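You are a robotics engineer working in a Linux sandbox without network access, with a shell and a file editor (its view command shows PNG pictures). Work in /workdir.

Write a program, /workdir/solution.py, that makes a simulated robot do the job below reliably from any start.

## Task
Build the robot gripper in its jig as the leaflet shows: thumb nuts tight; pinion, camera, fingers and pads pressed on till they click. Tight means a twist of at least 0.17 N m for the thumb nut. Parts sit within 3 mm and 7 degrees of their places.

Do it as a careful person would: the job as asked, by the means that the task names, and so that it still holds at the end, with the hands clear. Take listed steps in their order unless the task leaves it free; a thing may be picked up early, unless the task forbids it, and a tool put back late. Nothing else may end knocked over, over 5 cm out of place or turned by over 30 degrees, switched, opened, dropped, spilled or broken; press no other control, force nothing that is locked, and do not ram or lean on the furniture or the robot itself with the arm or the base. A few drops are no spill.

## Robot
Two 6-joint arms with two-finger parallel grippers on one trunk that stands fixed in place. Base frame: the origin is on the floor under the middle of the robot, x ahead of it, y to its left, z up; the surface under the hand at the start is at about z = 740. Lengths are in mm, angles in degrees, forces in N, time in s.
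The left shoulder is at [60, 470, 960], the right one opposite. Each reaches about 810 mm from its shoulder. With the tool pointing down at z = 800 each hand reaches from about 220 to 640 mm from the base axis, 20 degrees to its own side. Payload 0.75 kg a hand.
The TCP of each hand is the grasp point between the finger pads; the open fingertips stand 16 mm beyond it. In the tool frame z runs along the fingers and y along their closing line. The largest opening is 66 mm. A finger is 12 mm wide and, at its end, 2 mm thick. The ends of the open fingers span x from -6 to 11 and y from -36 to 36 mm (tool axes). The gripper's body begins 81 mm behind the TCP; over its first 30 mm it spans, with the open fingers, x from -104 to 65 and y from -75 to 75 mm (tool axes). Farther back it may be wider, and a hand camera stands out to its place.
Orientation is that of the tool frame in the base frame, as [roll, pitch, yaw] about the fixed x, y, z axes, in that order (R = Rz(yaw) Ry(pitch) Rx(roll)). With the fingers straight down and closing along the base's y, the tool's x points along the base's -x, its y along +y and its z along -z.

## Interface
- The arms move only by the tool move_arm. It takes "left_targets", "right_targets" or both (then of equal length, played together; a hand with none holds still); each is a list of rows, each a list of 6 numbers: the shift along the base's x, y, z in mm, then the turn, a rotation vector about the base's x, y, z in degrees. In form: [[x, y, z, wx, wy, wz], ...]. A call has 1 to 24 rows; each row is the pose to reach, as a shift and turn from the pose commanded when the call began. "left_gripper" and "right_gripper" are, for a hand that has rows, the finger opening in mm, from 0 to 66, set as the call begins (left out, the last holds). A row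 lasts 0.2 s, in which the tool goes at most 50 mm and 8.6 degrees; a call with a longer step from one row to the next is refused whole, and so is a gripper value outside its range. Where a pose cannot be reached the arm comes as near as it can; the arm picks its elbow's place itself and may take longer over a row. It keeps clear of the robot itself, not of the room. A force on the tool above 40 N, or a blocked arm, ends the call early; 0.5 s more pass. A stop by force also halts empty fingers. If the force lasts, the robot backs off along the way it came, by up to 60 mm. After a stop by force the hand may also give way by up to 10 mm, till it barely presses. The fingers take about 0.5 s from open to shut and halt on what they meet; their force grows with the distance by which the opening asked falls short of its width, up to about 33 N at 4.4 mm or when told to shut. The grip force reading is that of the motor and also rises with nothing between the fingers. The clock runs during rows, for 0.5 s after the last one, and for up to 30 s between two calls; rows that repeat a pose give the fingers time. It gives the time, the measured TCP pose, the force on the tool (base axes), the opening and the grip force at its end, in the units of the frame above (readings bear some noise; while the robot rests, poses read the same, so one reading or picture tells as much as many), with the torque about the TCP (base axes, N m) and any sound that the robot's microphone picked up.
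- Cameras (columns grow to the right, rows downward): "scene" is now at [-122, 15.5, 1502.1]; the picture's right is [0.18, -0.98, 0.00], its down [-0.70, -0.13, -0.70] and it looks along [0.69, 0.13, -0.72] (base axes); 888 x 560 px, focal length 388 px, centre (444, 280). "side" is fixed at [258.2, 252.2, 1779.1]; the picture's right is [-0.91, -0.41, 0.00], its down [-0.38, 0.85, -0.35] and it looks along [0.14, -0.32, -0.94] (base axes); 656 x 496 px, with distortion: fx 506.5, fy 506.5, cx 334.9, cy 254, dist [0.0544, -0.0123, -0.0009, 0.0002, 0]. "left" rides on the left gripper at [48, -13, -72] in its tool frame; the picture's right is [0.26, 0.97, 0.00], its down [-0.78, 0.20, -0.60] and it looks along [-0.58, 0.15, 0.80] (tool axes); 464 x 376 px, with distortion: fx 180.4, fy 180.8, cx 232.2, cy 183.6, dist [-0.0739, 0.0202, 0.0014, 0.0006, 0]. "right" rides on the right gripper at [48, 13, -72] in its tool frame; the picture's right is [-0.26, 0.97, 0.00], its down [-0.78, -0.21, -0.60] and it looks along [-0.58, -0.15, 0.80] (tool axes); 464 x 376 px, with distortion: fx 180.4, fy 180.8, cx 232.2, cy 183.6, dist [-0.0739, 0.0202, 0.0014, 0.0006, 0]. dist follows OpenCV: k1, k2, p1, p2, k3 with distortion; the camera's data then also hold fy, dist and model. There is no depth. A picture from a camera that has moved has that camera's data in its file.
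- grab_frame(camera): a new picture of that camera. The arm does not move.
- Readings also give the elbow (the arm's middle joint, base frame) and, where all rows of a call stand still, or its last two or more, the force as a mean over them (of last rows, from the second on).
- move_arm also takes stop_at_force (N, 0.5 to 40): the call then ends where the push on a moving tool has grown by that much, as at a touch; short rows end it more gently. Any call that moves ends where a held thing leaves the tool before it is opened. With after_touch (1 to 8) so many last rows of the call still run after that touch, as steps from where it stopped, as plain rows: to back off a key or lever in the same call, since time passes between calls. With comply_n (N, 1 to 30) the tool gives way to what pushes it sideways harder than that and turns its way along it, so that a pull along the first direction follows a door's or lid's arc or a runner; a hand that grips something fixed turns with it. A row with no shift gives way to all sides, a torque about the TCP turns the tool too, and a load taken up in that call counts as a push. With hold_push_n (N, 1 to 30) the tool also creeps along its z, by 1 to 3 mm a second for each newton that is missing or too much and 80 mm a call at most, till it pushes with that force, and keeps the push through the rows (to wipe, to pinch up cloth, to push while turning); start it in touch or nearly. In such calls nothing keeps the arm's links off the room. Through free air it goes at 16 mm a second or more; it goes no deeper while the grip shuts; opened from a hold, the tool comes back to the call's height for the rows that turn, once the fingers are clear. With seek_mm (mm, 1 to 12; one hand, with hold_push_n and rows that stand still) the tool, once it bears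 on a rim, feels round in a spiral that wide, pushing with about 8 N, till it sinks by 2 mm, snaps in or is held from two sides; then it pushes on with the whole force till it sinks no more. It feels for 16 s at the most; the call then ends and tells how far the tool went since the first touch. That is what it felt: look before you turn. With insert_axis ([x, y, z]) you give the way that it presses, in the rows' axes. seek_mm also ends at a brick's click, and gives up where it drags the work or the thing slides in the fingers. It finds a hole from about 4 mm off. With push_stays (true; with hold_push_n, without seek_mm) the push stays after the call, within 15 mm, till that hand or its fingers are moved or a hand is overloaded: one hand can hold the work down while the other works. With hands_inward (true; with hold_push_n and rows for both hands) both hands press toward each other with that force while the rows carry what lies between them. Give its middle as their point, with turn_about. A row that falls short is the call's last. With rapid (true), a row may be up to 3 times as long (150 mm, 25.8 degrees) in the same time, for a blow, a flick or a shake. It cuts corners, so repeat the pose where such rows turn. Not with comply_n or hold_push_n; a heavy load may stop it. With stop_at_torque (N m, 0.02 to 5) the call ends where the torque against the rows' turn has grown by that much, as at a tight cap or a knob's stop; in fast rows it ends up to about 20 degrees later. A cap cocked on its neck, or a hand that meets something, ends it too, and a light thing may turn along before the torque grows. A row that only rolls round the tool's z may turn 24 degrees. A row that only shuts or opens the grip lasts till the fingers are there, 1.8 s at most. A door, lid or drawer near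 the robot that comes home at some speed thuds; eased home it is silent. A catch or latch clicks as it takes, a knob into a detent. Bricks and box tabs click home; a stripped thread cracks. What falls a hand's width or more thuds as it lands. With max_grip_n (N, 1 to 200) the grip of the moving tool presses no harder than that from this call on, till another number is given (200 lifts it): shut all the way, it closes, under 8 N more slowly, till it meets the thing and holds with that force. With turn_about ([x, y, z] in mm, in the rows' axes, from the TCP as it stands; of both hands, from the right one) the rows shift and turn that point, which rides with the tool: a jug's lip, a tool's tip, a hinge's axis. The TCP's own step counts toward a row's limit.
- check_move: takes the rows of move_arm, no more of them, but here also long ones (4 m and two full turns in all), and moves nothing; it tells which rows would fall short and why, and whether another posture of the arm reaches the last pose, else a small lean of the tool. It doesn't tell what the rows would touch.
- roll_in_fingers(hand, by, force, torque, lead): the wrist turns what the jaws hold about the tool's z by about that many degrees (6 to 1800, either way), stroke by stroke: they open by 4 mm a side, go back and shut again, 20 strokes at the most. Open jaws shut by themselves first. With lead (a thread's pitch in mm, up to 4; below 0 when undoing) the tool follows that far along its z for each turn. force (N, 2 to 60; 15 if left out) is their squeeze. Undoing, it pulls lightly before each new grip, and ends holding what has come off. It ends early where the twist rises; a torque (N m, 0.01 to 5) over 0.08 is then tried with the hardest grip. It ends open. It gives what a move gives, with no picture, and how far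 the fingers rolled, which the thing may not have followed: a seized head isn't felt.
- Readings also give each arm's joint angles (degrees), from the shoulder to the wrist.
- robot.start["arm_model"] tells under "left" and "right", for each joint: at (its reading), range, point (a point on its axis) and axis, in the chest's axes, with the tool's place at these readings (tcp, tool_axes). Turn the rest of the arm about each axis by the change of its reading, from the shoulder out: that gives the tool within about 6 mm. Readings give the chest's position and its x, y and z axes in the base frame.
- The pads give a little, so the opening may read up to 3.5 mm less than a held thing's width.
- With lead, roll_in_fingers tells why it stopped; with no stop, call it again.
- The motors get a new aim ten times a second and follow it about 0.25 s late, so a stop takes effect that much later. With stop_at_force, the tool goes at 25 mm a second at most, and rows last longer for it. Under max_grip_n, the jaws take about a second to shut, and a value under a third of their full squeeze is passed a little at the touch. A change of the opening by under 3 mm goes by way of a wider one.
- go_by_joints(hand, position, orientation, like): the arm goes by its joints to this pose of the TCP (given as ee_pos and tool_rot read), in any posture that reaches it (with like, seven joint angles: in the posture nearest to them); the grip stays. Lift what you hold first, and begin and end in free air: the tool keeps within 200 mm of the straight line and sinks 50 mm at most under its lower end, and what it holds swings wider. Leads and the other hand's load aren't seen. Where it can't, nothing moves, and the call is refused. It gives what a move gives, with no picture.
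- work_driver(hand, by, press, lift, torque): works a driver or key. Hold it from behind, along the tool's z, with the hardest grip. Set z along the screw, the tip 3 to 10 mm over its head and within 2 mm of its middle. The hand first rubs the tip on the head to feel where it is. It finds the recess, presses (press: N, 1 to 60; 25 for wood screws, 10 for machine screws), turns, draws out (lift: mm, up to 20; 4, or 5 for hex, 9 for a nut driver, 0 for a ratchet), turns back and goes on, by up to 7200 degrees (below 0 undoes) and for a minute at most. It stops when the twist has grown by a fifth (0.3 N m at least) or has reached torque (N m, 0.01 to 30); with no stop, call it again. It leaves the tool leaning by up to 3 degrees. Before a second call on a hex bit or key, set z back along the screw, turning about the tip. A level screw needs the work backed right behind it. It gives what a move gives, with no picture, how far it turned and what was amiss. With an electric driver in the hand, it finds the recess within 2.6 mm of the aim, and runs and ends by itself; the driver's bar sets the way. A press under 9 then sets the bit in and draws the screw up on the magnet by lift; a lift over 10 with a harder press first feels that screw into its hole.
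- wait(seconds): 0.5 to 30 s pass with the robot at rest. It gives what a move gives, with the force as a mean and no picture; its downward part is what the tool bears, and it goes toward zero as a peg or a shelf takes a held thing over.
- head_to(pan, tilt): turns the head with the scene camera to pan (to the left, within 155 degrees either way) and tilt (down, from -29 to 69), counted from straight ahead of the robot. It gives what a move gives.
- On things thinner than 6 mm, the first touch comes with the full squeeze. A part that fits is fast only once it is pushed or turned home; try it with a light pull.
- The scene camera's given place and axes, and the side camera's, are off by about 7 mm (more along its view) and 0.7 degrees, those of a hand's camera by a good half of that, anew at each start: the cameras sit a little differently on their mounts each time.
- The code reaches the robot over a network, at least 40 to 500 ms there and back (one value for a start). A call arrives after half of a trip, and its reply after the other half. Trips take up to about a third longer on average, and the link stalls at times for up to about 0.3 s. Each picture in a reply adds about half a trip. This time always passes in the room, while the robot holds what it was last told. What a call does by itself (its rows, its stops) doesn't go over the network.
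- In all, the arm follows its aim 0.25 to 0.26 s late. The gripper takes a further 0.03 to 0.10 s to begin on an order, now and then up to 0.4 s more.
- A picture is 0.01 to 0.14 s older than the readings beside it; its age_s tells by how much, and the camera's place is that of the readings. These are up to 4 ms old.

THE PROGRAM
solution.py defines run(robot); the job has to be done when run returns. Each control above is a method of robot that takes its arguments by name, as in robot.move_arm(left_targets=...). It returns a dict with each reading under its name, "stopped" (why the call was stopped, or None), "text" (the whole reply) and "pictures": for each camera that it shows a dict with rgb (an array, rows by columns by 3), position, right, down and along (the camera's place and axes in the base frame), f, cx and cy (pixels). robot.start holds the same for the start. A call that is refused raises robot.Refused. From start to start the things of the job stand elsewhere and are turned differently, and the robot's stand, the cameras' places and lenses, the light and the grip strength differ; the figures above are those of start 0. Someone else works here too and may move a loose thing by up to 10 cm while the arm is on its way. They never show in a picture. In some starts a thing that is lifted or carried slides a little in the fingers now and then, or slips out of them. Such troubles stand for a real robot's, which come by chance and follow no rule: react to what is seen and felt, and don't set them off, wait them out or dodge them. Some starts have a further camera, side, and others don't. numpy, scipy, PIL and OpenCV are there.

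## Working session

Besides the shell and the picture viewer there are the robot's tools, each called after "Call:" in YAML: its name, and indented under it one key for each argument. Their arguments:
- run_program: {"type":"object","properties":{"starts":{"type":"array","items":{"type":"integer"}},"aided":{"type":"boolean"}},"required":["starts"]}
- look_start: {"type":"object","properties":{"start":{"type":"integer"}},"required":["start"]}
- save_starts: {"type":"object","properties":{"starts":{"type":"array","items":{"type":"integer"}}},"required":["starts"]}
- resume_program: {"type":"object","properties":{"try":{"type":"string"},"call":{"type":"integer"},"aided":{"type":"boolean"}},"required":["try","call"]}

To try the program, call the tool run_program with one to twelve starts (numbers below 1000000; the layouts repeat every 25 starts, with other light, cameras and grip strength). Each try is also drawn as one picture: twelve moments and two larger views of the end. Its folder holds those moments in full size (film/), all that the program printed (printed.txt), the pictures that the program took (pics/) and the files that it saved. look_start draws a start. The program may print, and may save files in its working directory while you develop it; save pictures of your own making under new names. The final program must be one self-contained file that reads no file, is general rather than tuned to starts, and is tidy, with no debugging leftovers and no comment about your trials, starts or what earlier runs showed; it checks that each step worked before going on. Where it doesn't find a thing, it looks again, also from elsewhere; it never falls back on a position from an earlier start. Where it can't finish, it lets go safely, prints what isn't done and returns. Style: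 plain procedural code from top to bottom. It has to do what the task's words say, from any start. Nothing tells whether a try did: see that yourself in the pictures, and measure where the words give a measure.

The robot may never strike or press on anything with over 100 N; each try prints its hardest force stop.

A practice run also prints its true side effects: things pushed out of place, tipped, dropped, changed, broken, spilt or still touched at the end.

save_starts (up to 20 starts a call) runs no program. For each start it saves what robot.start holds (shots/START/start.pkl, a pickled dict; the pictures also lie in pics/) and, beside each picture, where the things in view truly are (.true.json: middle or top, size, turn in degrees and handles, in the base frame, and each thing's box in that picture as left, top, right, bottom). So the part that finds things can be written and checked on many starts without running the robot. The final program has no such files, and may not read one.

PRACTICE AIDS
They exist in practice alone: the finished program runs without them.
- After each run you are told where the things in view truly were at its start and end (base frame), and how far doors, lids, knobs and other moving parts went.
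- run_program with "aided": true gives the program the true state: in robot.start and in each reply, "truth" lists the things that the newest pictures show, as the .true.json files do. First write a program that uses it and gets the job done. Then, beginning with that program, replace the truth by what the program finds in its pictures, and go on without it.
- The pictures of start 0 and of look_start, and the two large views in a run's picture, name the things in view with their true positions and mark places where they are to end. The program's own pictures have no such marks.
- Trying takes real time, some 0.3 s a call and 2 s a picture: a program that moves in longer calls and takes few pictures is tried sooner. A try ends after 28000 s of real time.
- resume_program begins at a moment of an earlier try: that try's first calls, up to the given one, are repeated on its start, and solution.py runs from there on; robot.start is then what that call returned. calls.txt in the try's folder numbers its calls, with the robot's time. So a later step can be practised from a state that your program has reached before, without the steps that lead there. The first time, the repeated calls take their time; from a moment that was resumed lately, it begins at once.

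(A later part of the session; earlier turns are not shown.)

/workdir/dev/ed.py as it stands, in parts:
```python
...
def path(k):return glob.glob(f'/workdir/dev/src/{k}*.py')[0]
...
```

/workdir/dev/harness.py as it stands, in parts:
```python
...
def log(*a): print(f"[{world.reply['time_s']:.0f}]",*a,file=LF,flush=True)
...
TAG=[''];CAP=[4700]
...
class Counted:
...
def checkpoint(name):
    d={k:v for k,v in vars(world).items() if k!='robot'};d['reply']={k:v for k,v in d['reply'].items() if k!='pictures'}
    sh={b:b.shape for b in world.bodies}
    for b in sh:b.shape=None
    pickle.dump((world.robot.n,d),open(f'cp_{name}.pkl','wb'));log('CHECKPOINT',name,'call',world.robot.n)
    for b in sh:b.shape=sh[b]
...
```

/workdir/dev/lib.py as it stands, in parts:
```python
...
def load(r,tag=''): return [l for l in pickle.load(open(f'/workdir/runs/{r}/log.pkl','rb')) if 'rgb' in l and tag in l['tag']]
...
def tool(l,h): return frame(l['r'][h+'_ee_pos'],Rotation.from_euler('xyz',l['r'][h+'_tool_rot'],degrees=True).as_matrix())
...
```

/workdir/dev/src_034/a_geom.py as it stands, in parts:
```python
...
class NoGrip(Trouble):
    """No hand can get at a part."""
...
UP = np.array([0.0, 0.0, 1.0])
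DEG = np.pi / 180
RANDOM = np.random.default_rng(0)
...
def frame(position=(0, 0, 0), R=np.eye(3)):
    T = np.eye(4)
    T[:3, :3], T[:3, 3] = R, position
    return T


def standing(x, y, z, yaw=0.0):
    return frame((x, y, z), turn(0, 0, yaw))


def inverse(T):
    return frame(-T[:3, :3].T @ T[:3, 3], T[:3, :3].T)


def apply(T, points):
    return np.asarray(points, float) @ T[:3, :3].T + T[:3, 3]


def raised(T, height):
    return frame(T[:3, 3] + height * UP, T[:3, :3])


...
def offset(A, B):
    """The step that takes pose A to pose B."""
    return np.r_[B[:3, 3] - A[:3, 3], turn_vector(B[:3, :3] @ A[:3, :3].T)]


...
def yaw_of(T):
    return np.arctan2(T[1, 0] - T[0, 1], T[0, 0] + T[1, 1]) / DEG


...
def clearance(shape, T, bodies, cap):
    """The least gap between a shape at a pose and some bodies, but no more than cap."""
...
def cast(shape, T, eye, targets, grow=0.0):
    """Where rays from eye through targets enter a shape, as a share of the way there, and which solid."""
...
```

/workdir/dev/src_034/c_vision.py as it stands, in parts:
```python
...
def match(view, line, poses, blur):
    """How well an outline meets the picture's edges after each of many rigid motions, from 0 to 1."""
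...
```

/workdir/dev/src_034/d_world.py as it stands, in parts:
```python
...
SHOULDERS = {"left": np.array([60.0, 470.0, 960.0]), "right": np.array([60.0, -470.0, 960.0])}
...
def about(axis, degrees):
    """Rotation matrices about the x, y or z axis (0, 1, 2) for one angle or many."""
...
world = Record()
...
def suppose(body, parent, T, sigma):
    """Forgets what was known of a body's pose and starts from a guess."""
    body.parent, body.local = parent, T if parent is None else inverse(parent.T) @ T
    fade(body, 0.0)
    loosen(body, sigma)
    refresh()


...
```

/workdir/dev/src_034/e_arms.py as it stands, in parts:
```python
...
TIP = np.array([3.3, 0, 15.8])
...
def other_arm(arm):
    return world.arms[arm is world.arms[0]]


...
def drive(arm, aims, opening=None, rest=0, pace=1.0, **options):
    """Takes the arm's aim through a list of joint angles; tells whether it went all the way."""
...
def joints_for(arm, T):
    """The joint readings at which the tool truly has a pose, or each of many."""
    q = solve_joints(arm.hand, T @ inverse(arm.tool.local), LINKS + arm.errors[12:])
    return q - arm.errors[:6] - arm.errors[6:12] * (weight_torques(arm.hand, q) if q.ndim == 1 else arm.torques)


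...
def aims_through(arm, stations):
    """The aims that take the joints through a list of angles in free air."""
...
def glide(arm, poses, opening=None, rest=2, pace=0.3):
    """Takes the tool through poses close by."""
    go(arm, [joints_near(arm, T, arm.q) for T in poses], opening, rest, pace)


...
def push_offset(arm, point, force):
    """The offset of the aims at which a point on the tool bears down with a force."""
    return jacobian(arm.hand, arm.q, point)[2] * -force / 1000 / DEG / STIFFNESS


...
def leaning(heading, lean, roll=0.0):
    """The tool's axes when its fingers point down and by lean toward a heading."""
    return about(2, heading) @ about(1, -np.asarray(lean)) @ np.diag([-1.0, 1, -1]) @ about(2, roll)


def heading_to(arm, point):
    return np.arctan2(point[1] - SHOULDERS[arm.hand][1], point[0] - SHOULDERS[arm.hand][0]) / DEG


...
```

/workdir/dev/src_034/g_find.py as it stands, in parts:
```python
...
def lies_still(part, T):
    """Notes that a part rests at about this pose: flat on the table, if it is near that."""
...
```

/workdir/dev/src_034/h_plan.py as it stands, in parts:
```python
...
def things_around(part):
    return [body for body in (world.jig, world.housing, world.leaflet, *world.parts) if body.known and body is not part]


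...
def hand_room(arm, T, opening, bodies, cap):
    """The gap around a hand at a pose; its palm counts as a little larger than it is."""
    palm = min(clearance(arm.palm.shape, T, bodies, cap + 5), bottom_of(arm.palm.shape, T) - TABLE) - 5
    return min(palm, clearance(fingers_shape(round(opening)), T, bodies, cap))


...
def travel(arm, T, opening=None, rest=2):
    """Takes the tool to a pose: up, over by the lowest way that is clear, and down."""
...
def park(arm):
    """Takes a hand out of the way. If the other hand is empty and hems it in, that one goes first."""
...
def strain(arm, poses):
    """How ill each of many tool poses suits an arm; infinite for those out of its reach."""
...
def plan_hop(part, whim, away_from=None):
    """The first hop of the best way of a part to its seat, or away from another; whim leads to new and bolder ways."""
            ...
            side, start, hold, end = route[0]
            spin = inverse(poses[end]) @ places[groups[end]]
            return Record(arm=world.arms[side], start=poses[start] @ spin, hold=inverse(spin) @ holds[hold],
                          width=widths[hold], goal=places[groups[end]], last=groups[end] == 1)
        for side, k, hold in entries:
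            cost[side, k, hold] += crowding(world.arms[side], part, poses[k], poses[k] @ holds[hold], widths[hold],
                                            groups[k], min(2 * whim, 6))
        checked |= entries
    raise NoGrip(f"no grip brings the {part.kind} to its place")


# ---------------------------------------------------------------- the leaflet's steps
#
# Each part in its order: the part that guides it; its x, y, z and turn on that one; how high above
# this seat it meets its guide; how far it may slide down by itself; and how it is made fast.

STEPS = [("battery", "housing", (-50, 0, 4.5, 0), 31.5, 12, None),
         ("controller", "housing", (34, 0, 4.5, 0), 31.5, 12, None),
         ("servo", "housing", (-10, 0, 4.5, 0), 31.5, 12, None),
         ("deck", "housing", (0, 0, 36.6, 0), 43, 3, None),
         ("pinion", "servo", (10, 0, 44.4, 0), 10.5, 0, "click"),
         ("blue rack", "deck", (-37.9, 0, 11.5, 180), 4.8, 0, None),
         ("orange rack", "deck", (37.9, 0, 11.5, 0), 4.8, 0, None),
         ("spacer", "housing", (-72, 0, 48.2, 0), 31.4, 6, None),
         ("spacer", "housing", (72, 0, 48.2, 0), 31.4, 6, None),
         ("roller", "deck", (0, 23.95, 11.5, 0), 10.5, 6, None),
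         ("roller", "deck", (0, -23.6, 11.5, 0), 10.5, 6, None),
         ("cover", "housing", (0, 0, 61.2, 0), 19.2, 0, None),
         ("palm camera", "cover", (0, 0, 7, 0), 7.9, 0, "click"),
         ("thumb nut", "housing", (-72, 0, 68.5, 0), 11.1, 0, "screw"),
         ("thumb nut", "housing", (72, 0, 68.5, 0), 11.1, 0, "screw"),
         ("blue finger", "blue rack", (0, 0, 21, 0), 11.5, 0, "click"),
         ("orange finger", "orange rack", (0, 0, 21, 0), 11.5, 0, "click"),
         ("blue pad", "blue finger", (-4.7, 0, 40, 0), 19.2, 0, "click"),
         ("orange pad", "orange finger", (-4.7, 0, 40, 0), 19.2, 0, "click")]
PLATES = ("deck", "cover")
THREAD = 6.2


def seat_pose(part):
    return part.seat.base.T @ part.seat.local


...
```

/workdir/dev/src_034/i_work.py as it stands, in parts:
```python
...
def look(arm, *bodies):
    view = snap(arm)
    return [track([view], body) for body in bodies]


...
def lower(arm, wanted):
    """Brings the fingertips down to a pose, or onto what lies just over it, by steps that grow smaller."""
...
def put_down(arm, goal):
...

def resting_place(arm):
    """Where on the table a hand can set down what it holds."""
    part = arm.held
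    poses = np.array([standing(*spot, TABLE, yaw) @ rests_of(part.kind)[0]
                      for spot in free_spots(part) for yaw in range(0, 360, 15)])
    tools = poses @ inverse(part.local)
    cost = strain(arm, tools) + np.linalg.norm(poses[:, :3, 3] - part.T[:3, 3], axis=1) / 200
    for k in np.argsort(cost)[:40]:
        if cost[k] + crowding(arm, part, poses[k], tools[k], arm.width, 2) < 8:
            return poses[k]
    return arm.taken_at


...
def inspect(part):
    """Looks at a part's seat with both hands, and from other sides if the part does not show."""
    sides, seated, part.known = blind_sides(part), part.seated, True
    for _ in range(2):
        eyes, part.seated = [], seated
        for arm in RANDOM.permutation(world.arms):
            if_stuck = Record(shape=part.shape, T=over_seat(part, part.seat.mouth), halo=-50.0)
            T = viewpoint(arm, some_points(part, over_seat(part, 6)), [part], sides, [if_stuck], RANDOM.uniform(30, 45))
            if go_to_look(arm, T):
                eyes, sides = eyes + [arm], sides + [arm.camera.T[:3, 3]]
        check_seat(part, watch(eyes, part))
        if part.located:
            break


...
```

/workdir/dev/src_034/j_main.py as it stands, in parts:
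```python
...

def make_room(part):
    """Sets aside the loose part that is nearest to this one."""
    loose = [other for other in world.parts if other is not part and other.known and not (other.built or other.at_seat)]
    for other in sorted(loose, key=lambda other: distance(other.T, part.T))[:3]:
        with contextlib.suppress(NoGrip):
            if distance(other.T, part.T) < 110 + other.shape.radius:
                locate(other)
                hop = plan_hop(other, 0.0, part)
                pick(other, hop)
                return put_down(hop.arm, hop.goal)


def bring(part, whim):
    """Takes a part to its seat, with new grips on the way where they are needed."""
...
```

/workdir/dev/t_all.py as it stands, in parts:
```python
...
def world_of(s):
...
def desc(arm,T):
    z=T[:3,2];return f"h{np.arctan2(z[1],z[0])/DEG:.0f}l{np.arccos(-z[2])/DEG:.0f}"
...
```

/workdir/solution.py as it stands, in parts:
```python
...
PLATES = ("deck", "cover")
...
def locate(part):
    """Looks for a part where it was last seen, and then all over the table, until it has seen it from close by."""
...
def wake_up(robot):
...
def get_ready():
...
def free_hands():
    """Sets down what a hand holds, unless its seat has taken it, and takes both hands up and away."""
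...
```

View /tmp/m.png

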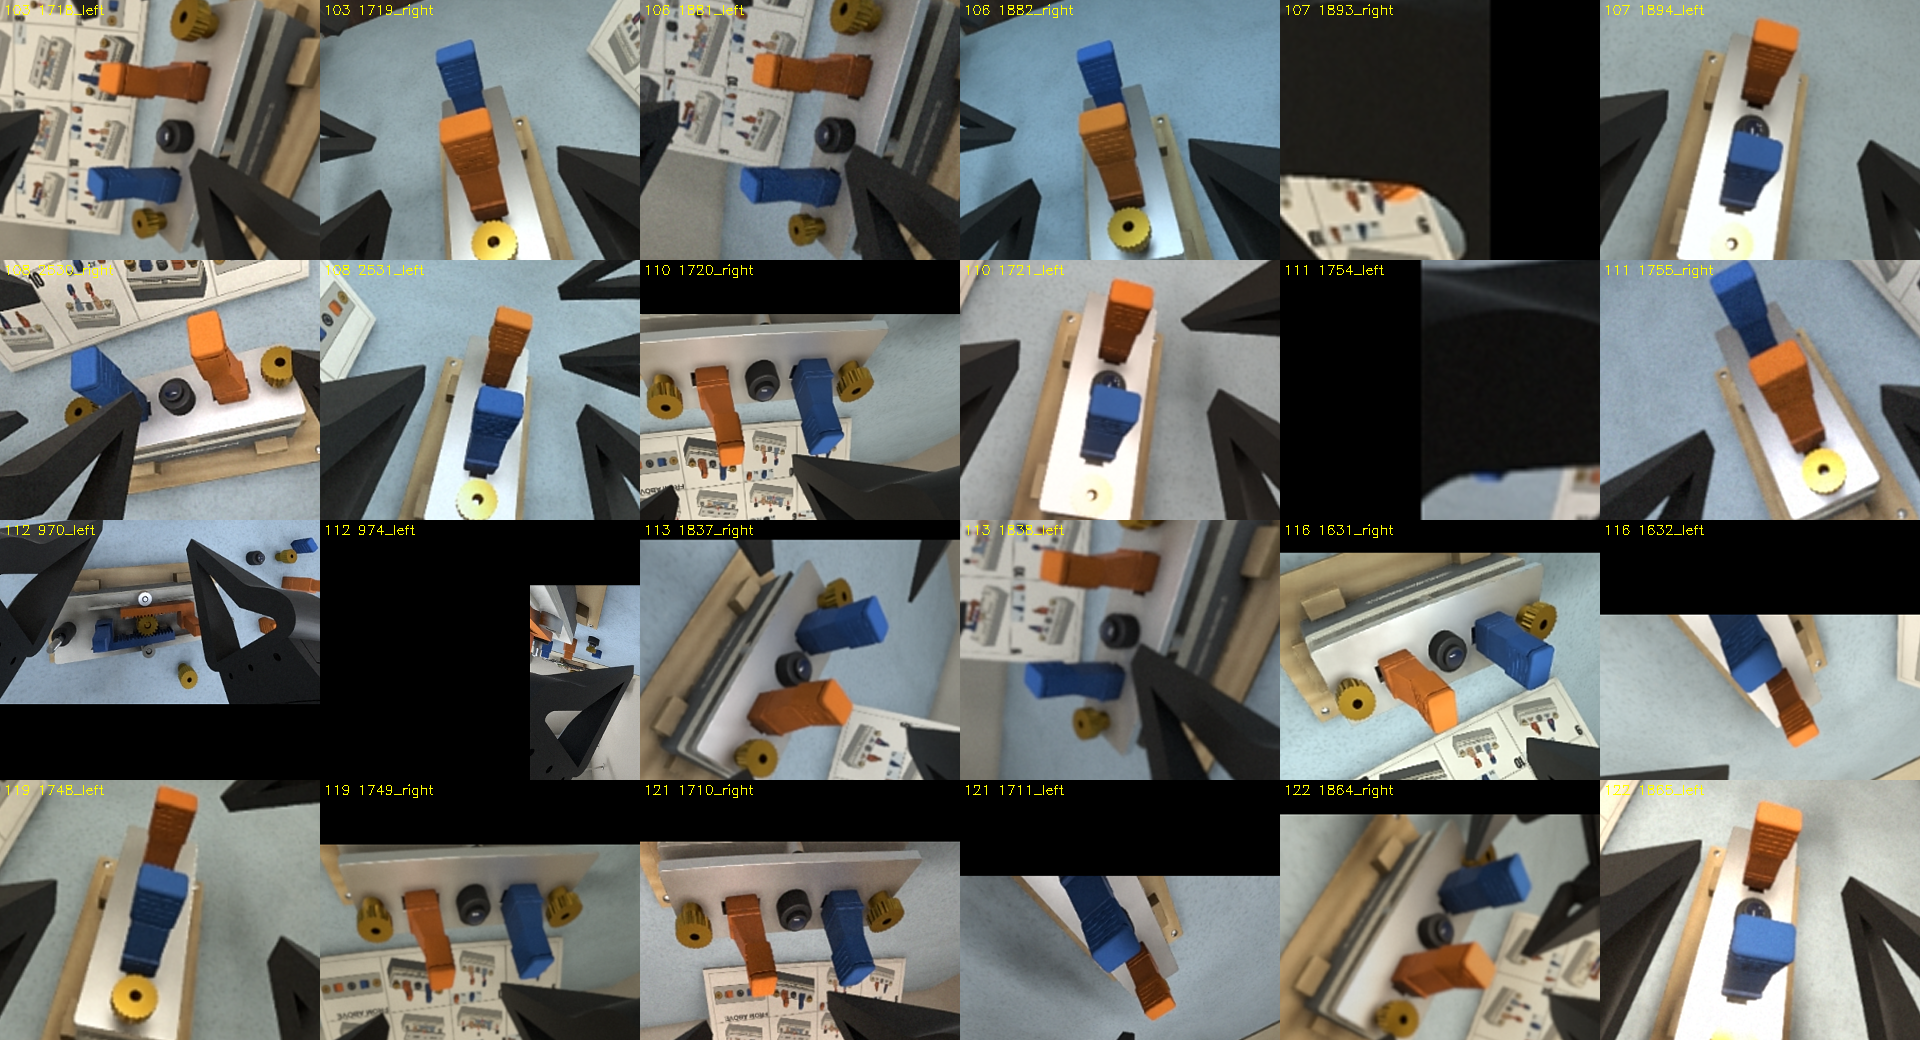

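```bash
cd /workdir && python - <<'E'
import glob,re,pickle,sys
sys.path.insert(0,'/workdir/dev')
import numpy as np
np.set_printoptions(precision=0,suppress=True)
for f in sorted(glob.glob('runs/0[23]*/log.txt')):
    if int(f[5:8])<28:continue
    L=[l for l in open(f) if ' obs ' not in l]
    M=None
    for i,l in enumerate(L):
        m=re.match(r'\[(\d+)\] TROUBLE the (.*) slipped out',l)
        if m:
            t=int(m.group(1))
            if M is None:
                try:M=pickle.load(open(f[:-7]+'moves.pkl','rb'))
                except Exception as e:M=[]
            k=[j for j,x in enumerate(M) if x['t']<t-2.5]
            hop=[x for x in L[:i] if ' hop ' in x][-1].split('[')[1][6:].strip()
            prev=[x for x in L[:i] if 'PART' in x][-1]
            nxt=[x for x in L[i+1:i+12] if 'PART' in x or 'TROUBLE' in x or 'SEATED' in x][:1]
            a=M[k[-1]] if k else None
            print(f[5:-8],t,m.group(2),'|',hop,'| last',a['pose'][:3,3] if a else '', '| from',re.findall(r'\[([^\]]*)\]',prev)[1],'->',re.sub(r' +',' ',nxt[0].strip())[:120] if nxt else '')
E
ls runs/034_start112/film; awk '$2>1140 && $2<1260' runs/034_start112/calls.txt | cut -c1-200 | tr '\n' ';'
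```

```text
028_start0 2778 thumb nut | hop left 24 lean 120 False | last [617. 139. 787.] | from 609.41 153.93 751.63 -> [2864] PART thumb nut 0.79 [548.24 141.31 751.63] -90 90 [(687.0, -183.0, 751.0, -85.0), (548.0, 125.0, 752.0, 0.0)]
028_start9 1357 cover | hop left 6 lean 20 False | last [642. 236. 768.] | from 643.46 232.74 740.   -> 
029_start2 468 servo | hop right 40 lean 24 True | last [341.  78. 781.] | from 409.34 156.33 740.   -> [489] PART servo 0.76 [335.78 82.8 740. ] 6 0 [(340.0, 83.0, 767.0, 6.0)]
029_start2 1706 cover | hop right 58 lean 28 True | last [423. -97. 758.] | from 418.97 -96.21 740.   -> [1723] PART cover 0.7 [418.71 -96.44 740. ] 90 0 [(424.0, -97.0, 748.0, -90.0)]
029_start8 511 servo | hop right 40 lean 24 True | last [364.  53. 784.] | from 410.58 136.49 740.   -> [627] PART servo 0.7 [ 389.23 -337.41 749.85] -111 90 [(365.0, -327.0, 750.0, -110.0)]
031_start11 404 servo | hop right 40 lean 24 True | last [386.  14. 782.] | from 392.96  22.44 740.   -> [424] PART servo 0.76 [408.18 -4.66 749.85] -124 90 [(433.0, -18.0, 750.0, -124.0)]
031_start26 599 deck | hop right 58 lean 32 True | last [419.  66. 752.] | from 525.53 202.26 740.   -> [621] PART deck 0.79 [421.24 82.58 740. ] 72 0 [(422.0, 79.0, 751.0, -109.0)]
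031_start45 358 servo | hop left 40 lean 32 True | last [426. 188. 782.] | from 432.91 182.35 740.   -> [380] PART servo 0.73 [437.4 244.64 749.85] -150 90 [(418.0, 269.0, 750.0, -150.0)]
031_start46 1823 thumb nut | hop left 24 lean 16 True | last [421. -33. 811.] | from  572.92 -206.87  740.   -> [1850] PART thumb nut 0.77 [437.23 -5.45 761.8 ] 0 180 [(582.0, -142.0, 751.0, -58.0), (436.0, -6.0, 751.0, 5.0)]
031_start8 976 pinion | hop right 17 lean 20 True | last [315.  39. 759.] | from 512.37 328.82 739.9  -> [998] PART pinion 0.81 [317.95 37.42 739.9 ] 0 0 [(319.0, 39.0, 745.0, -95.0)]
031_start8 1028 pinion | hop right 17 lean 20 True | last [312.  36. 777.] | from 317.95  37.42 739.9  -> [1050] PART pinion 0.7 [409.82 40.88 739.9 ] 0 0 [(409.0, 44.0, 745.0, -73.0)]
031_start8 2439 cover | hop right 58 lean 28 True | last [412.  55. 915.] | from 642.86 197.19 740.   -> [2461] PART cover 0.52 [434.21 -58.81 754.95] 78 163 [(429.0, -73.0, 748.0, -101.0)]
032_start2 170 battery | hop left 18 lean 0 False | last [342. 272. 802.] | from 342.37 273.15 740.   -> [189] PART battery 0.78 [308.52 190.55 749. ] 157 90 [(294.0, 200.0, 749.0, 38.0)]
032_start40 432 servo | hop left 20 lean 36 True | last [348. 101. 802.] | from 337.93  94.2  740.   -> [453] PART servo 0.66 [425.38 104. 749.85] -30 90 [(442.0, 126.0, 750.0, 149.0)]
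032_start50 594 deck | hop right 58 lean 36 True | last [418.  43. 772.] | from 543.58 259.46 740.   -> [615] PART deck 0.8 [418.63 56.8 740. ] 87 0 [(418.0, 52.0, 751.0, -93.0)]
033_start52 1390 cover | hop left 6 lean 20 False | last [656. 244. 780.] | from 653.92 246.33 740.   -> [1400] PART cover 0.76 [657.67 245.63 740. ] 69 0 [(663.0, 248.0, 748.0, -111.0)]
033_start52 1461 cover | hop right 58 lean 28 True | last [417.  84. 772.] | from 657.67 245.63 740.   -> [1480] PART cover 0.77 [416.75 78.86 740. ] 60 0 [(423.0, 80.0, 748.0, -120.0)]
033_start54 945 spacer | hop right 16 lean 36 True | last [ 415. -405.  762.] | from  424.79 -404.72  739.9  -> [964] PART spacer 0.71 [ 365.02 -320.66 747.7 ] 70 90 [(639.0, -367.0, 746.0, -85.0), (365.0, -315.0, 747.0, 157.0)]
033_start54 1848 cover | hop right 58 lean 32 True | last [412.   9. 769.] | from 671.21 223.3  740.   -> [1868] PART cover 0.72 [420.19 17.27 740. ] 90 0 [(418.0, 17.0, 748.0, -90.0)]
033_start64 1490 thumb nut | hop right 24 lean 12 False | last [ 569. -153.  812.] | from  572.01 -145.72  740.   -> [1506] PART thumb nut 0.71 [513.64 -95.07 740. ] 0 0 [(510.0, -98.0, 751.0, -90.0), (615.0, -134.0, 751.0, -67.0)]
033_start67 1594 thumb nut | hop right 24 lean 16 False | last [ 576. -121.  772.] | from  575.85 -110.93  740.   -> [1678] PART thumb nut 0.58 [ 581.93 -119.25 751.63] 99 90 [(579.0, -114.0, 751.0, -121.0), (553.0, -208.0, 751.0, -107.0
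033_start67 1699 thumb nut | hop right 24 lean 128 False | last [ 584. -111.  860.] | from  581.93 -119.25  751.63 -> [1783] PART thumb nut 0.53 [456.11 39.48 751.63] 167 90 [(447.0, 37.0, 751.0, 126.0), (553.0, -208.0, 751.0, -107.0)]
033_start70 186 battery | hop left 32 lean 28 True | last [328. 244. 787.] | from 326.4  252.71 740.   -> [205] PART battery 0.77 [312.1 206.24 749. ] 85 90 [(310.0, 227.0, 749.0, -81.0)]
033_start75 1838 cover | hop left 58 lean 36 False | last [648. 224. 774.] | from 646.52 213.78 740.   -> [1852] PART cover 0.69 [641.93 213.75 740. ] 97 0 [(643.0, 208.0, 748.0, -83.0)]
00_0s.png
01_49s.png
02_92s.png
03_180s.png
04_252s.png
05_398s.png
06_550s.png
07_800s.png
08_935s.png
09_1155s.png
10_1353s.png
11_1621s.png
685 1145.3 s move_arm;686 1147.8 s move_arm;687 1147.9 s grab_frame;688 1154.6 s move_arm;689 1158.4 s move_arm;690 1158.6 s grab_frame;691 1160.6 s move_arm;692 1160.7 s grab_frame;693 1162.2 s move_arm;694 1163.4 s move_arm;695 1164.4 s move_arm;696 1165.4 s move_arm;697 1167.0 s move_arm;698 1168.8 s move_arm;699 1168.9 s grab_frame;700 1170.8 s move_arm;701 1173.7 s move_arm;702 1174.6 s go_by_joints;703 1179.3 s move_arm;704 1185.2 s move_arm;705 1187.0 s move_arm;706 1187.1 s grab_frame;707 1189.4 s move_arm;708 1194.5 s move_arm;709 1194.5 s grab_frame;710 1197.3 s move_arm;711 1202.7 s move_arm;712 1205.3 s move_arm;713 1205.4 s grab_frame;714 1207.7 s move_arm;715 1207.8 s grab_frame;716 1210.1 s move_arm;717 1210.2 s grab_frame;718 1212.7 s move_arm;719 1212.8 s grab_frame;720 1215.1 s move_arm;721 1215.2 s grab_frame;722 1217.5 s move_arm;723 1217.6 s grab_frame;724 1220.0 s move_arm;725 1220.1 s grab_frame;726 1222.4 s move_arm;727 1222.5 s grab_frame;728 1224.4 s move_arm;729 1224.5 s grab_frame;730 1226.8 s move_arm;731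 1227.7 s go_by_joints;732 1231.7 s move_arm;733 1231.8 s grab_frame;734 1234.1 s move_arm;735 1234.2 s grab_frame;736 1236.8 s move_arm;737 1236.8 s grab_frame;738 1238.9 s move_arm;739 1239.0 s grab_frame;740 1241.3 s move_arm;741 1241.4 s grab_frame;742 1243.8 s move_arm;743 1243.9 s grab_frame;744 1246.0 s move_arm;745 1246.1 s grab_frame;746 1248.3 s move_arm;747 1248.3 s grab_frame;748 1250.7 s move_arm;749 1250.8 s grab_frame;750 1258.5 s move_arm;
```

```bash
cd /workdir && cat dev/t_flip.py; sed -n 1,30p dev/t_all.py; cat dev/exp_resume.py; dev/lg 031_start8 2400 2700 | cut -c1-200 | head -30; cat dev/v.py; cat dev/lib.py | head -60
```

```text
import sys;sys.path.insert(0,'/workdir/dev')
from t_all import *
def cases(r,kind,N):
    O={}
    try:
        f=open(f'/workdir/runs/{r}/obs.pks','rb')
        while True:
            n,k,T,fit=pickle.load(f)
            if k==kind and (not N or n in N) and fit>O.get(n,(0,.6))[1]:O[n]=T,fit
    except EOFError:pass
    restore(Record(start=None,Refused=None),r+'/cp_0.pkl');p=[p for p in world.parts if p.kind==kind][0]
    for b in world.bodies:b.known=b is p
    for q in stream(r,N or [n for n in sorted(O) if n>28][:4]):
        if q['n'] not in O:continue
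        v=pview(q);v.camera=Record(T=v.T,J=0,parent=world.table,tint=world.arms[0].camera.tint);yield q['n'],v,p,q['T']@O[q['n']][0]
if __name__=='__main__':
 for r,kind,N,F in [('032_start2','battery',[36,37,38,39,42,43,44],frame((0,0,39.4),turn(180,0,0))),('032_start40','servo',[81,82],standing(0,0,0,180))]+[(f'032_start{s}',k,[],frame((0,0,39.4),turn(180,0,0))) for s in(32,34,38,41,42,44) for k in('battery','controller')]:
    o=[]
    for n,v,p,T in cases(r,kind,N):
        f=[]
        for X in(T,T@F):suppose(p,world.table,X,[1,1,1,1,1,1]);f.append(lib.observe(v,p) or 0)
        o.append(f'{n}:{f[0]:.2f}/{f[1]:.2f}')
    print(r,kind,*o)
"""plans every part on every layout; prints hops and the cost of the route"""
import sys,os,time;sys.path.insert(0,'/workdir/dev');os.chdir('/tmp')
from harness import *
import harness
lib.log=lambda *a:None
def world_of(s):
    restore(Record(start=None,Refused=None),sorted(glob.glob(f'/workdir/runs/0*_start{s}/cp_0.pkl'))[-1].split('runs/')[1])
    if not hasattr(world,'trunk'):world.trunk=Record(shape=make_shape([box("robot",-200,182,-560,560,740,837)],spacing=100),T=np.eye(4),halo=0.0)
    for a in world.arms:a.q=joints_for(a,parking(a))
    refresh()
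    if not hasattr(world.leaflet,'kind'):
        import json
        f=sorted(glob.glob(os.path.dirname(sorted(glob.glob(f'/workdir/runs/0*_start{s}/cp_0.pkl'))[-1])+'/pics/*_scene.png'))[-1]
        v=make_view(dict(json.load(open(f[:-4]+'.json')),rgb=cv2.imread(f)[...,::-1]));v.T=world.eye.T;v.camera=world.eye
        world.leaflet=add_body("leaflet",None,np.eye(4),np.zeros(6))
        assert find_near(v,[world.leaflet],[frame(world.jig.T[:3,3]+[185,a,0]) for a in (0,60,-60,120,-120)],[20,45,.3,.1,.5,5],.87)
    for p in world.parts:
        if not p.known and p.kind=='blue pad':p.known=True;lies_still(p,standing(741.6,-217.6,740,96))
def desc(arm,T):
    z=T[:3,2];return f"h{np.arctan2(z[1],z[0])/DEG:.0f}l{np.arccos(-z[2])/DEG:.0f}"
if __name__=='__main__':
  kinds=sys.argv[1].split(',');LIM=float(os.environ.get('LIM',5))
  for s in map(int,sys.argv[2:] or range(25)):
    world_of(s);out=[]
    for p in world.parts:
        if any(k in p.kind for k in kinds):
          o=[];worst=0;at=p.T[:2,3].round().astype(int).tolist()
          for k in range(5*p.known):
            h=None
            for m in range(5):
import sys
sys.path.insert(0,'/workdir/dev')
from harness import *
CP,UPTO='026*/cp_4.pkl',7
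@guarded
def run(robot):
    restore(robot,CP)
    for k,part in enumerate(world.parts[:UPTO]):
        if part.built:continue
        TAG[0]=part.kind
        build_in(part)
        checkpoint(k+1)
[2418] lowered 4 [-0.2 1.15 -1.07 -1. 0.51 0.05]
[2422] in hand [ 1.0 0.61 1.14 0.98 -0.66 -0.18] 57.5
[2437] SOUND stopped in row 6 (right hand): the held thing left the tool; the commanded pose is now the measured one
[2439] TROUBLE the cover slipped out
[2461] PART cover 0.5 [434.21 -58.81 754.95] 78 163 [(429, -73, 748, -101)]
[2461] hop right 58 lean 160 False [ 38. 52. 69. 32. 57. -55.] [ 46. 49. 72. 21. 45. -57.]
[2480] lowered 3 [-0.1 -0.59 -0.26 -0.04 0.3 -0.27]
[2484] in hand [ 0.1 0.68 -0.1 0.19 -0.05 0.48] 57.5
[2499] left at [-0.9 0.29 0.02 -0.05 0. -0.24]
[2499] hop left 58 lean 136 False [-44. 51. 80. -63. 34. 95.] [-43. 42. 84. -59. 38. -90.]
[2520] lowered 4 [-0.1 1.48 -0.07 -0.48 0.26 0.53]
[2524] SLID cover 1.0 0.73 0.87
[2524] in hand [-0.3 4.16 1.19 -0.22 -0.16 -0.79] 57.5
[2546] left at [-1.9 6.69 0.03 -0.01 -0.03 -0. ]
[2546] hop right 58 lean 40 True [ 38. 38. 93. 75. 38. -110.] [27. 55. 57. 45. 55. 96.]
[2572] lowered 4 [ 0.1 0.52 -0.27 0.29 -0.04 0.07]
[2576] in hand [ 0.0 -0.87 -0.86 -0.2 0.11 0.16] 57.5
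[2606] over 1 [-2.5 1.26 1.8 -0.42 -0.16 -0.18] 19.2
[2612] over 1 [-0.0 0.13 2.15 -0.04 0.14 0.08] 19.2
[2616] land [-0.4 -0.21 -0.91 0.22 -0.04 0.09]
[2618] land [ 1.4 0.51 -1.27 0.84 -0.26 -0.14]
[2631] SLID cover 1.0 0.52 0.64
[2631] SLID cover 2.5 0.64 0.77
[2639] over 2 [-2.5 0.03 1.53 -0.03 -0.15 0.13] 19.2
[2647] over 3 [-1.2 -0.14 1.02 0.2 -0.08 -0.04] 19.2
[2649] land [-0.9 -0.41 -3.9 0.36 0.05 0.08]
[2649] plate -1.8 [ 0.1 0.3 15.4 1.3 -0.23 -0.05]
[2652] down [-1.0 -1.12 9.8 1.17 -0.35 0.3 ]
[2654] down [-1.0 -0.08 2.37 1.07 -0.08 0.08]
[2655] down [-0.6 -0.08 -0.58 1.19 -0.01 0.06]
"""v.py RUN kind radius n n ...   close-ups (fitted outline if observed, else expected); radius 0 = whole pictures"""
import sys;sys.path.insert(0,'/workdir/dev')
from lib import *
r,kind,rad=sys.argv[1],sys.argv[2],float(sys.argv[3]);N=[int(a) for a in sys.argv[4:]];O={}
r=r if 'start' in r else r+'*'
try:
    f=open(glob.glob(f'/workdir/runs/{r}/obs.pks')[0],'rb')
    while True:n,k,T,fit=pickle.load(f);O[n,k]=T
except Exception:pass
ims=[]
for p in stream(r,N):
    B=pbodies(p)
    for (n,k),T in O.items():
        if n==p['n']:
            c=[b for b in B if b.kind==k]
            if c:min(c,key=lambda b:np.linalg.norm(b.T[:3,3]-(p['T']@T)[:3,3])).T=p['T']@T
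    if rad:
        b=min([b for b in B if kind in b.kind],key=lambda b:np.linalg.norm(b.T[:3,3]-apply(p['tool'],(10,0,40)))-(b.T[2,3]>760)*100);c=apply(b.T,b.shape.middle)
        near=[b]+[x for x in B if x is not b and np.linalg.norm(apply(x.T,x.shape.middle)-c)<x.shape.radius+rad]
        im=shown(p,near,c,rad,330,1.5,B) if not os.environ.get('RAW') else upright(p,c,rad,330,1.5).astype('u1')
    else:im=overlay(pview(p),[b for b in B if kind in b.kind],B,1,gain=1.4)
    ims.append(cv2.putText(np.ascontiguousarray(im),f"{p['n']} {p['cam'][0]} t{p['t']:.0f}",(3,12),0,.45,(255,0,0)))
mont(ims,min(len(ims),4 if rad else 3))
import os,glob,pickle,sys
os.environ.setdefault('OPENBLAS_NUM_THREADS','1')
for _f in sorted(glob.glob('/workdir/dev/src/*.py')): exec(compile(open(_f).read(),_f,'exec'))
from mont import mont
np.set_printoptions(precision=2,suppress=True,linewidth=200)
def load(r,tag=''): return [l for l in pickle.load(open(f'/workdir/runs/{r}/log.pkl','rb')) if 'rgb' in l and tag in l['tag']]
def overlay(view,show,bodies=None,k=3,crop=None,gain=1.,pad=12):
    L=[outline(view,b,bodies or show) for b in show]
    H,W=view.rgb.shape[:2]
    if crop=='auto' and len(L[0].pixels):
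        P=L[0].pixels;lo=np.maximum(P.min(0)-pad,0).astype(int);hi=np.minimum(P.max(0)+pad,[W,H]).astype(int);crop=(*lo,*hi);k=k/max(hi-lo)
    elif crop=='auto':crop=None;k=k/W
    x0,y0,x1,y1=crop or (0,0,W,H)
    im=cv2.resize(np.clip(255*(view.rgb[y0:y1,x0:x1]/255.)**(1/gain),0,255).astype('u1'),None,fx=k,fy=k,interpolation=cv2.INTER_CUBIC)
    for l,c in zip(L,itertools.cycle([(0,255,0),(255,0,255),(0,255,255),(255,0,0)])):
        for p,n,s in zip(l.pixels,l.normal,l.length):
            t=np.array([n[1],-n[0]])*s*.25;a,b=[tuple((((p+d-[x0,y0]+.5)*k-.5)*16).astype(int)) for d in (t,-t)]
            cv2.line(im,a,b,c,1,cv2.LINE_AA,4)
    return im
def grid(im,x0,y0,x1,y1,k,step=10,gain=1.):
    o=cv2.resize((255*(im[y0:y1,x0:x1]/255.)**(1/gain)).astype('u1'),None,fx=k,fy=k,interpolation=cv2.INTER_CUBIC)
    for x in range(-(-x0//step)*step,x1,step):
        X=int((x-x0+.5)*k);cv2.line(o,(X,0),(X,6),(255,0,0));cv2.putText(o,str(x),(X-10,17),0,.35,(255,0,0))
    for y in range(-(-y0//step)*step,y1,step):
        Y=int((y-y0+.5)*k);cv2.line(o,(0,Y),(6,Y),(255,0,0));cv2.putText(o,str(y),(8,Y+4),0,.35,(255,0,0))
    return o
def tool(l,h): return frame(l['r'][h+'_ee_pos'],Rotation.from_euler('xyz',l['r'][h+'_tool_rot'],degrees=True).as_matrix())
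def pview(p):
    return Record(rgb=p['rgb'],soft=cv2.GaussianBlur(p['rgb'].astype(np.float32),(0,0),.6),distances=None,colours=None,T=p['T'],f=p['f'],c=p['c'],dist=p['dist'])
def pics(r,tag=''): return [p for p in pickle.load(open(f'/workdir/runs/{r}/pics.pkl','rb')) if tag in p['tag']]
def phand(p): return Record(kind='hand',shape=fingers_shape(round(p['op'])),T=p['tool'],halo=.7)
def upright(p,c,r=30,n=360,gain=1.,up=UP):
    """virtual pinhole view aimed at c, covering +-r mm"""
    v=pview(p);z=unit(np.array(c,float)-v.T[:3,3]);x=unit(np.cross(z,up));y=np.cross(z,x);g=np.linspace(-r,r,n)
    u=project(v,c+g[None,:,None]*x+g[:,None,None]*y)[0].astype('f4')
    return 255*(cv2.remap(p['rgb'],u[...,0],u[...,1],cv2.INTER_CUBIC)/255.)**(1/gain)
def ortho(p,T,z,x0,x1,y0,y1,k=8,Tc=None):
    v=pview(p);X,Y=np.meshgrid(np.arange(x0*k,x1*k)/k,np.arange(y1*k,y0*k,-1)/k)
    u=project(v,apply(T,np.dstack([X,Y,X*0+z])))[0].astype('f4');return cv2.remap(p['rgb'],u[...,0],u[...,1],cv2.INTER_CUBIC)
LAY=pickle.load(open('/workdir/dev/layouts.pkl','rb'))
def truth(s,n):
    t=min([t for k,t in LAY[n] if k==s%25],key=lambda t:t['centre'][0]);return standing(*t['centre'][:2],740,t['yaw'])

def shown(p,bodies,c=None,r=30,n=360,gain=1.,others=(),col=None):
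    """upright close-up with outlines of bodies"""
    v=pview(p) if isinstance(p,dict) else p;b=bodies[0]
    if c is None:c=apply(b.T,b.shape.middle)
    e=v.T[:3,3];z=unit(np.array(c,float)-e);x=unit(np.cross(z,UP));y=np.cross(z,x);g=np.linspace(-r,r,n)
    u=project(v,c+g[None,:,None]*x+g[:,None,None]*y)[0].astype('f4')
    im=(255*(cv2.remap(v.rgb,u[...,0],u[...,1],cv2.INTER_CUBIC)/255.)**(1/gain)).astype('u1');D=np.linalg.norm(c-e)
    for b,cl in zip(bodies,itertools.cycle(col or [(0,255,0),(255,0,255),(0,255,255),(255,0,0)])):
        l=outline(v,b,list(bodies)+list(others),None);Q=l.points-e;Q=Q/(Q@z)[:,None]*D
        for a in np.c_[Q@x,Q@y]:
            if abs(a).max()<r:cv2.circle(im,tuple(((a+r)/(2*r)*(n-1)*16).astype(int)),14,cl,-1,cv2.LINE_AA,4)
    return im
def stream(r,want=None):
    f=open(glob.glob(f'/workdir/runs/{r}/pics.pks')[0],'rb')
    while True:
        try:p=pickle.load(f)
        except Exception:return
```

```bash
cd /workdir && dev/e <<'E'
rep('''    raise NoGrip(f"no grip brings the {part.kind} to its place")
''','''    raise NoGrip(f"no grip brings the {part.kind} to its place")


def touch_points(part):
    """Points on a part's upper side, from its middle out to near its corners."""
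    half = np.maximum(np.ptp(part.shape.corners, axis=0) / 2 - 9, 0)
    inner = apply(part.T, part.shape.middle + np.unique(half * list(itertools.product((-1, 0, 1), repeat=3)), axis=0))
    eye = part.T[:3, 3] + 2000 * UP
    share = cast(part.shape, part.T, eye, inner)[0]
    return eye + share[np.isfinite(share), None] * (inner[np.isfinite(share)] - eye)


def plan_drag(part):
    """An arm, a tool pose with the shut fingertips on a part, and the shift by which they can draw it nearer."""
    bodies, drags = things_around(part), []
    for arm, point, lean in itertools.product(world.arms, touch_points(part), range(20, 56, 3)):
        heading = heading_to(arm, point)
        T = frame(point - leaning(heading, lean) @ (TIP + [5, 0, 0]), leaning(heading, lean))
        effort = strain(arm, T[None])[0] / 10
        if np.isfinite(effort) and all(hand_room(arm, raised(T, up), 0, bodies, 2) >= 2 for up in (0, 30, 60)):
            for swerve, length in itertools.product(range(-75, 76, 15), (60, 120, 180)):
                shift = about(2, heading + swerve) @ [-length, 0, 0]
                drags.append((effort - length * np.cos(swerve * DEG) / 30 + RANDOM.random(), arm, T, shift))
    for _, arm, T, shift in sorted(drags, key=lambda drag: drag[0]):
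        if all(clearance(part.shape, moved @ part.T, bodies, 5) >= 5 and hand_room(arm, moved @ T, 0, bodies, 2) >= 2
               and np.isfinite(strain(arm, (moved @ T)[None])[0])
               for moved in (frame(share * shift) for share in (1, 0.8, 0.6, 0.4, 0.2))):
            return arm, T, shift
    raise NoGrip(f"no hand reaches the {part.kind}")
''')
rep('''def resting_place(arm):''','''def drag_nearer(part):
    """Draws a part that no hand can grip over the table, with the fingertips pressed lightly on it."""
    arm, T, shift = plan_drag(part)
    touch, part.touched = inverse(part.T) @ T, True
    park(other_arm(arm))
    travel(arm, raised(T, 30), 30)
    look(arm, part)
    glide(arm, [raised(part.T @ touch, 12)], 0)
    lower(arm, part.T @ touch)
    push = push_offset(arm, apply(arm.tool.T, TIP), 4)
    stations = [joints_for(arm, frame(share * shift) @ part.T @ touch) for share in np.linspace(0.1, 1, 10)]
    drive(arm, [aim + push for aim in [arm.aim] + aims_through(arm, stations)], rest=2, pace=0.12)
    log('  dragged', shift, offset(part.T @ touch, arm.tool.T), world.reply[arm.hand + '_force'])
    lies_still(part, frame(shift) @ part.T)
    glide(arm, [raised(arm.tool.T, 30)])


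def resting_place(arm):''')
rep('''            make_room(part)
            raise
''','''            if not make_room(part) and whim > 2:
                drag_nearer(part)
            raise
''')
rep('''    """Sets aside the loose part that is nearest to this one."""''','''    """Sets aside the loose part that is nearest to this one; tells whether there was one."""''')
rep('''                return put_down(hop.arm, hop.goal)
''','''                put_down(hop.arm, hop.goal)
                return True
    return False
''')
rep('''        eyes, part.seated = [], seated
        for arm in RANDOM.permutation(world.arms):
''','''        arms, eyes, part.seated = RANDOM.permutation(world.arms), [], seated
        park(arms[1])
        for arm in arms:
''')
E
cat > dev/t_drag.py <<'E'
import sys;sys.path.insert(0,'/workdir/dev')
from t_all import *
s=12
for kind,T in [('cover',standing(719,10,740,-86)),('cover',standing(660,30,740,-80)),('cover',standing(690,-20,740,-50)),('cover',standing(465,60,740,-90)),('thumb nut',standing(650,30,740)),('thumb nut',standing(680,80,740)),('thumb nut',standing(680,0,740))]:
    world_of(s)
    for p in world.parts:
        if p.kind==kind:break
        suppose(p,p.seat.base,seat_pose(p),np.zeros(6));p.known=p.built=p.seated=True
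    lies_still(p,T);print(kind,T[:2,3])
    for k in range(3):
        t=time.process_time()
        try:h=plan_hop(p,2.4);print('  hop',h.arm.hand,h.width,h.last);break
        except NoGrip:pass
        t1=time.process_time()
        try:a,T,sh=plan_drag(p)
        except NoGrip:print('  no drag',time.process_time()-t1);break
        print('  drag',a.hand,desc(a,T),apply(T,TIP),sh,joints_for(a,T),round(t1-t,1),round(time.process_time()-t1,1));lies_still(p,frame(sh)@p.T)
E
python dev/t_drag.py
```

```text
cover [719.  10.]
  no drag 0.064587489
cover [660.  30.]
  drag left h-31l35 [669.81 106.   749.87] [  2.62 179.98   0.  ] [-30.67  68.7   37.61   0.06  38.9    1.32] 0.5 0.2
  hop left 58 True
cover [690. -20.]
  no drag 0.09194992000000024
cover [465.  60.]
  hop left 6 False
thumb nut [650.  30.]
  no drag 0.4012473840000004
thumb nut [680.  80.]
  no drag 0.44499610399999945
thumb nut [680.   0.]
  no drag 0.16080804599999965
```

```bash
cd /workdir && cat > /tmp/t.py <<'E'
import sys;sys.path.insert(0,'/workdir/dev')
from t_all import *
world_of(12)
for p in world.parts:
    if p.kind=='cover':break
    suppose(p,p.seat.base,seat_pose(p),np.zeros(6));p.known=p.built=p.seated=True
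lies_still(p,standing(719,10,740,-86));print(world.leaflet.T[:3,3],yaw_of(world.leaflet.T))
for a in world.arms:
    pt=min(touch_points(p),key=lambda x:np.linalg.norm(x-SHOULDERS[a.hand]));print(a.hand,pt,np.linalg.norm((pt-SHOULDERS[a.hand])[:2]),a.errors[:3])
    for lean in range(38,64,4):
        h=heading_to(a,pt);T=frame(pt-leaning(h,lean)@(TIP+[5,0,0]),leaning(h,lean));print(lean,joints_for(a,T),hand_room(a,T,0,things_around(p),5))
# map: where can a cover be gripped (G), dragged (d), or neither (.)
for yaw in(-90,-45):
  for x in range(650,741,15):
    row=''
    for y in range(260,-260,-40):
        T=standing(x,y,740,yaw)
        if clearance(p.shape,T,things_around(p),0)<0:row+='#';continue
        lies_still(p,T)
        try:plan_hop(p,2.4);row+='G';continue
        except NoGrip:pass
        try:plan_drag(p);row+='d'
        except NoGrip:row+='.'
    print(yaw,x,row,flush=True)
E
python /tmp/t.py
```

```text
[755.08   1.4  739.96] 4.1742709160774245
left [694.    84.25 747.  ] 742.1333406574929 [-0.14  0.12 -0.17]
38 [-31.16  73.12  29.6    0.06  39.48   1.32] 0.5237609094575149
42 [-31.16  74.06  29.6    0.05  34.54   1.33] -2.182373064844782
46 [-31.15  73.62  32.61   0.03  27.98   1.36] -3.78337792452718
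50 [-31.15  70.77  40.68  -0.04  18.76   1.43] -6.328708882381591
54 [-31.15  69.23  46.3   -0.18  10.68   1.58] -7.274231090709684
58 [-31.15  68.49  50.48  -1.     3.24   2.4 ] -11.973365976303715
62 [ -31.15   68.35   53.6  -178.92    4.03  180.31] -13.795729535374221
right [704.58 -67.01 747.  ] 760.1888316775375 [ 1.08 -0.14  0.21]
38 [30.87 73.22 29.13  3.56 39.71 -1.92] 5
42 [30.87 74.13 29.13  3.59 34.8  -1.96] 5
46 [30.87 75.14 29.13  3.64 29.79 -2.01] 5
50 [30.87 76.24 29.13  3.7  24.69 -2.07] 2.8576243521439366
54 [30.87 76.01 32.02  3.84 18.03 -2.22] 0.43316071396914424
58 [30.87 74.15 38.37  4.29  9.54 -2.68] 0.3837695244626218
62 [30.87 73.38 42.66  8.33  2.02 -6.72] -5.293832649310048
-90 650 GGGGdd.dGGG##
-90 665 GGGGGd.dGGGG#
-90 680 GGGGGd.ddGGGG
-90 695 GGGGGd.ddGGGG
-90 710 GGGGdd..ddGGG
-90 725 ########dddGG
-90 740 #############
-45 650 GGG##########
-45 665 G#GG#########
-45 680 ##########G##
-45 695 ###########GG
-45 710 ############G
-45 725 ############G
-45 740 G###########G
```

```bash
cd /workdir && cat > dev/exp_drag.py <<'E'
import sys
sys.path.insert(0,'/workdir/dev')
from harness import *
@guarded
def run(robot):
    wake_up(Counted(robot));get_ready();checkpoint(0)
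    for kind in ('cover','deck','cover'):
        part=next(p for p in world.parts if p.kind==kind);TAG[0]=kind
        try:
            locate(part);drag_nearer(part);log('expected',part.T[:3,3]);free_hands();locate(part)
        except Trouble as e:log('TROUBLE',e);free_hands()
E
cp dev/exp_drag.py solution.py; cat > /tmp/t.py <<'E'
import sys;sys.path.insert(0,'/workdir/dev')
from t_all import *
for s in range(25):
    world_of(s);o=[]
    for p in world.parts:
        if p.kind in PLATES:
            try:a,T,sh=plan_drag(p);o.append((p.kind,a.hand,desc(a,T),sh.round().tolist(),joints_for(a,T)[1:3].round().tolist()))
            except NoGrip:pass
    print(s,*o)
E
python /tmp/t.py
```

```text
0 ('deck', 'left', 'h-31l20', [4.0, 180.0, 0.0], [42.0, 87.0]) ('cover', 'left', 'h-24l23', [-17.0, 179.0, 0.0], [54.0, 63.0])
1 ('deck', 'left', 'h-36l26', [-29.0, 178.0, 0.0], [48.0, 77.0]) ('cover', 'left', 'h-23l26', [-23.0, 179.0, 0.0], [51.0, 70.0])
2 ('deck', 'left', 'h-34l20', [-79.0, 162.0, 0.0], [44.0, 84.0]) ('cover', 'left', 'h-27l29', [-8.0, 180.0, 0.0], [57.0, 61.0])
3 ('deck', 'left', 'h-17l20', [-123.0, 132.0, 0.0], [34.0, 103.0]) ('cover', 'left', 'h-21l26', [-29.0, 178.0, 0.0], [45.0, 84.0])
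4 ('cover', 'left', 'h-28l23', [-95.0, 153.0, 0.0], [59.0, 53.0])
5 ('deck', 'left', 'h-28l20', [-96.0, 152.0, 0.0], [46.0, 78.0]) ('cover', 'left', 'h-21l23', [-28.0, 178.0, 0.0], [52.0, 67.0])
6 ('deck', 'left', 'h-27l20', [-160.0, 83.0, 0.0], [44.0, 81.0]) ('cover', 'left', 'h-20l32', [-30.0, 177.0, 0.0], [49.0, 77.0])
7 ('deck', 'left', 'h-31l20', [-86.0, 158.0, 0.0], [38.0, 95.0]) ('cover', 'left', 'h-18l23', [-81.0, 161.0, 0.0], [50.0, 71.0])
8 ('deck', 'left', 'h-37l20', [23.0, 179.0, 0.0], [47.0, 75.0]) ('cover', 'left', 'h-26l20', [-14.0, 179.0, 0.0], [57.0, 57.0])
9 ('deck', 'left', 'h-29l20', [-93.0, 154.0, 0.0], [44.0, 83.0]) ('cover', 'left', 'h-28l35', [-7.0, 180.0, 0.0], [59.0, 58.0])
10 ('deck', 'left', 'h-27l20', [-56.0, 171.0, 0.0], [39.0, 91.0]) ('cover', 'left', 'h-17l20', [-86.0, 158.0, 0.0], [58.0, 54.0])
11 ('deck', 'left', 'h-33l20', [-36.0, 176.0, 0.0], [39.0, 92.0]) ('cover', 'left', 'h-30l29', [1.0, 180.0, 0.0], [57.0, 60.0])
12 ('deck', 'left', 'h-29l20', [-4.0, 180.0, 0.0], [38.0, 95.0]) ('cover', 'left', 'h-21l29', [-27.0, 178.0, 0.0], [48.0, 78.0])
13 ('deck', 'left', 'h-28l20', [-54.0, 172.0, 0.0], [41.0, 89.0]) ('cover', 'left', 'h-20l35', [-31.0, 177.0, 0.0], [62.0, 53.0])
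14 ('deck', 'left', 'h-29l20', [-157.0, 88.0, 0.0], [44.0, 82.0]) ('cover', 'left', 'h-22l23', [-70.0, 166.0, 0.0], [65.0, 41.0])
15 ('deck', 'left', 'h-24l20', [-106.0, 145.0, 0.0], [37.0, 97.0]) ('cover', 'left', 'h-27l23', [-9.0, 180.0, 0.0], [55.0, 62.0])
16 ('deck', 'left', 'h-23l26', [-14.0, 119.0, 0.0], [33.0, 106.0]) ('cover', 'left', 'h-25l23', [-15.0, 179.0, 0.0], [54.0, 63.0])
17 ('deck', 'left', 'h-27l20', [-11.0, 180.0, 0.0], [38.0, 93.0]) ('cover', 'left', 'h-13l20', [-53.0, 172.0, 0.0], [51.0, 68.0])
18 ('deck', 'left', 'h-26l20', [-136.0, 118.0, 0.0], [43.0, 85.0]) ('cover', 'left', 'h-24l35', [-64.0, 168.0, 0.0], [52.0, 72.0])
19 ('deck', 'left', 'h-30l20', [-127.0, 127.0, 0.0], [38.0, 95.0]) ('cover', 'left', 'h-13l23', [-6.0, 180.0, 0.0], [51.0, 70.0])
20 ('deck', 'left', 'h-28l20', [-160.0, 83.0, 0.0], [40.0, 89.0]) ('cover', 'left', 'h-26l32', [-11.0, 180.0, 0.0], [57.0, 60.0])
21 ('deck', 'left', 'h-27l23', [37.0, 176.0, 0.0], [38.0, 95.0]) ('cover', 'left', 'h-14l29', [-2.0, 180.0, 0.0], [52.0, 69.0])
22 ('deck', 'left', 'h-26l26', [-59.0, 170.0, 0.0], [37.0, 99.0]) ('cover', 'left', 'h-11l29', [-11.0, 180.0, 0.0], [48.0, 76.0])
23 ('deck', 'left', 'h-21l20', [-72.0, 165.0, 0.0], [45.0, 80.0]) ('cover', 'left', 'h-19l20', [-80.0, 161.0, 0.0], [60.0, 50.0])
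24 ('deck', 'left', 'h-18l20', [-57.0, 19.0, 0.0], [38.0, 95.0]) ('cover', 'left', 'h-19l23', [-80.0, 161.0, 0.0], [55.0, 62.0])
```

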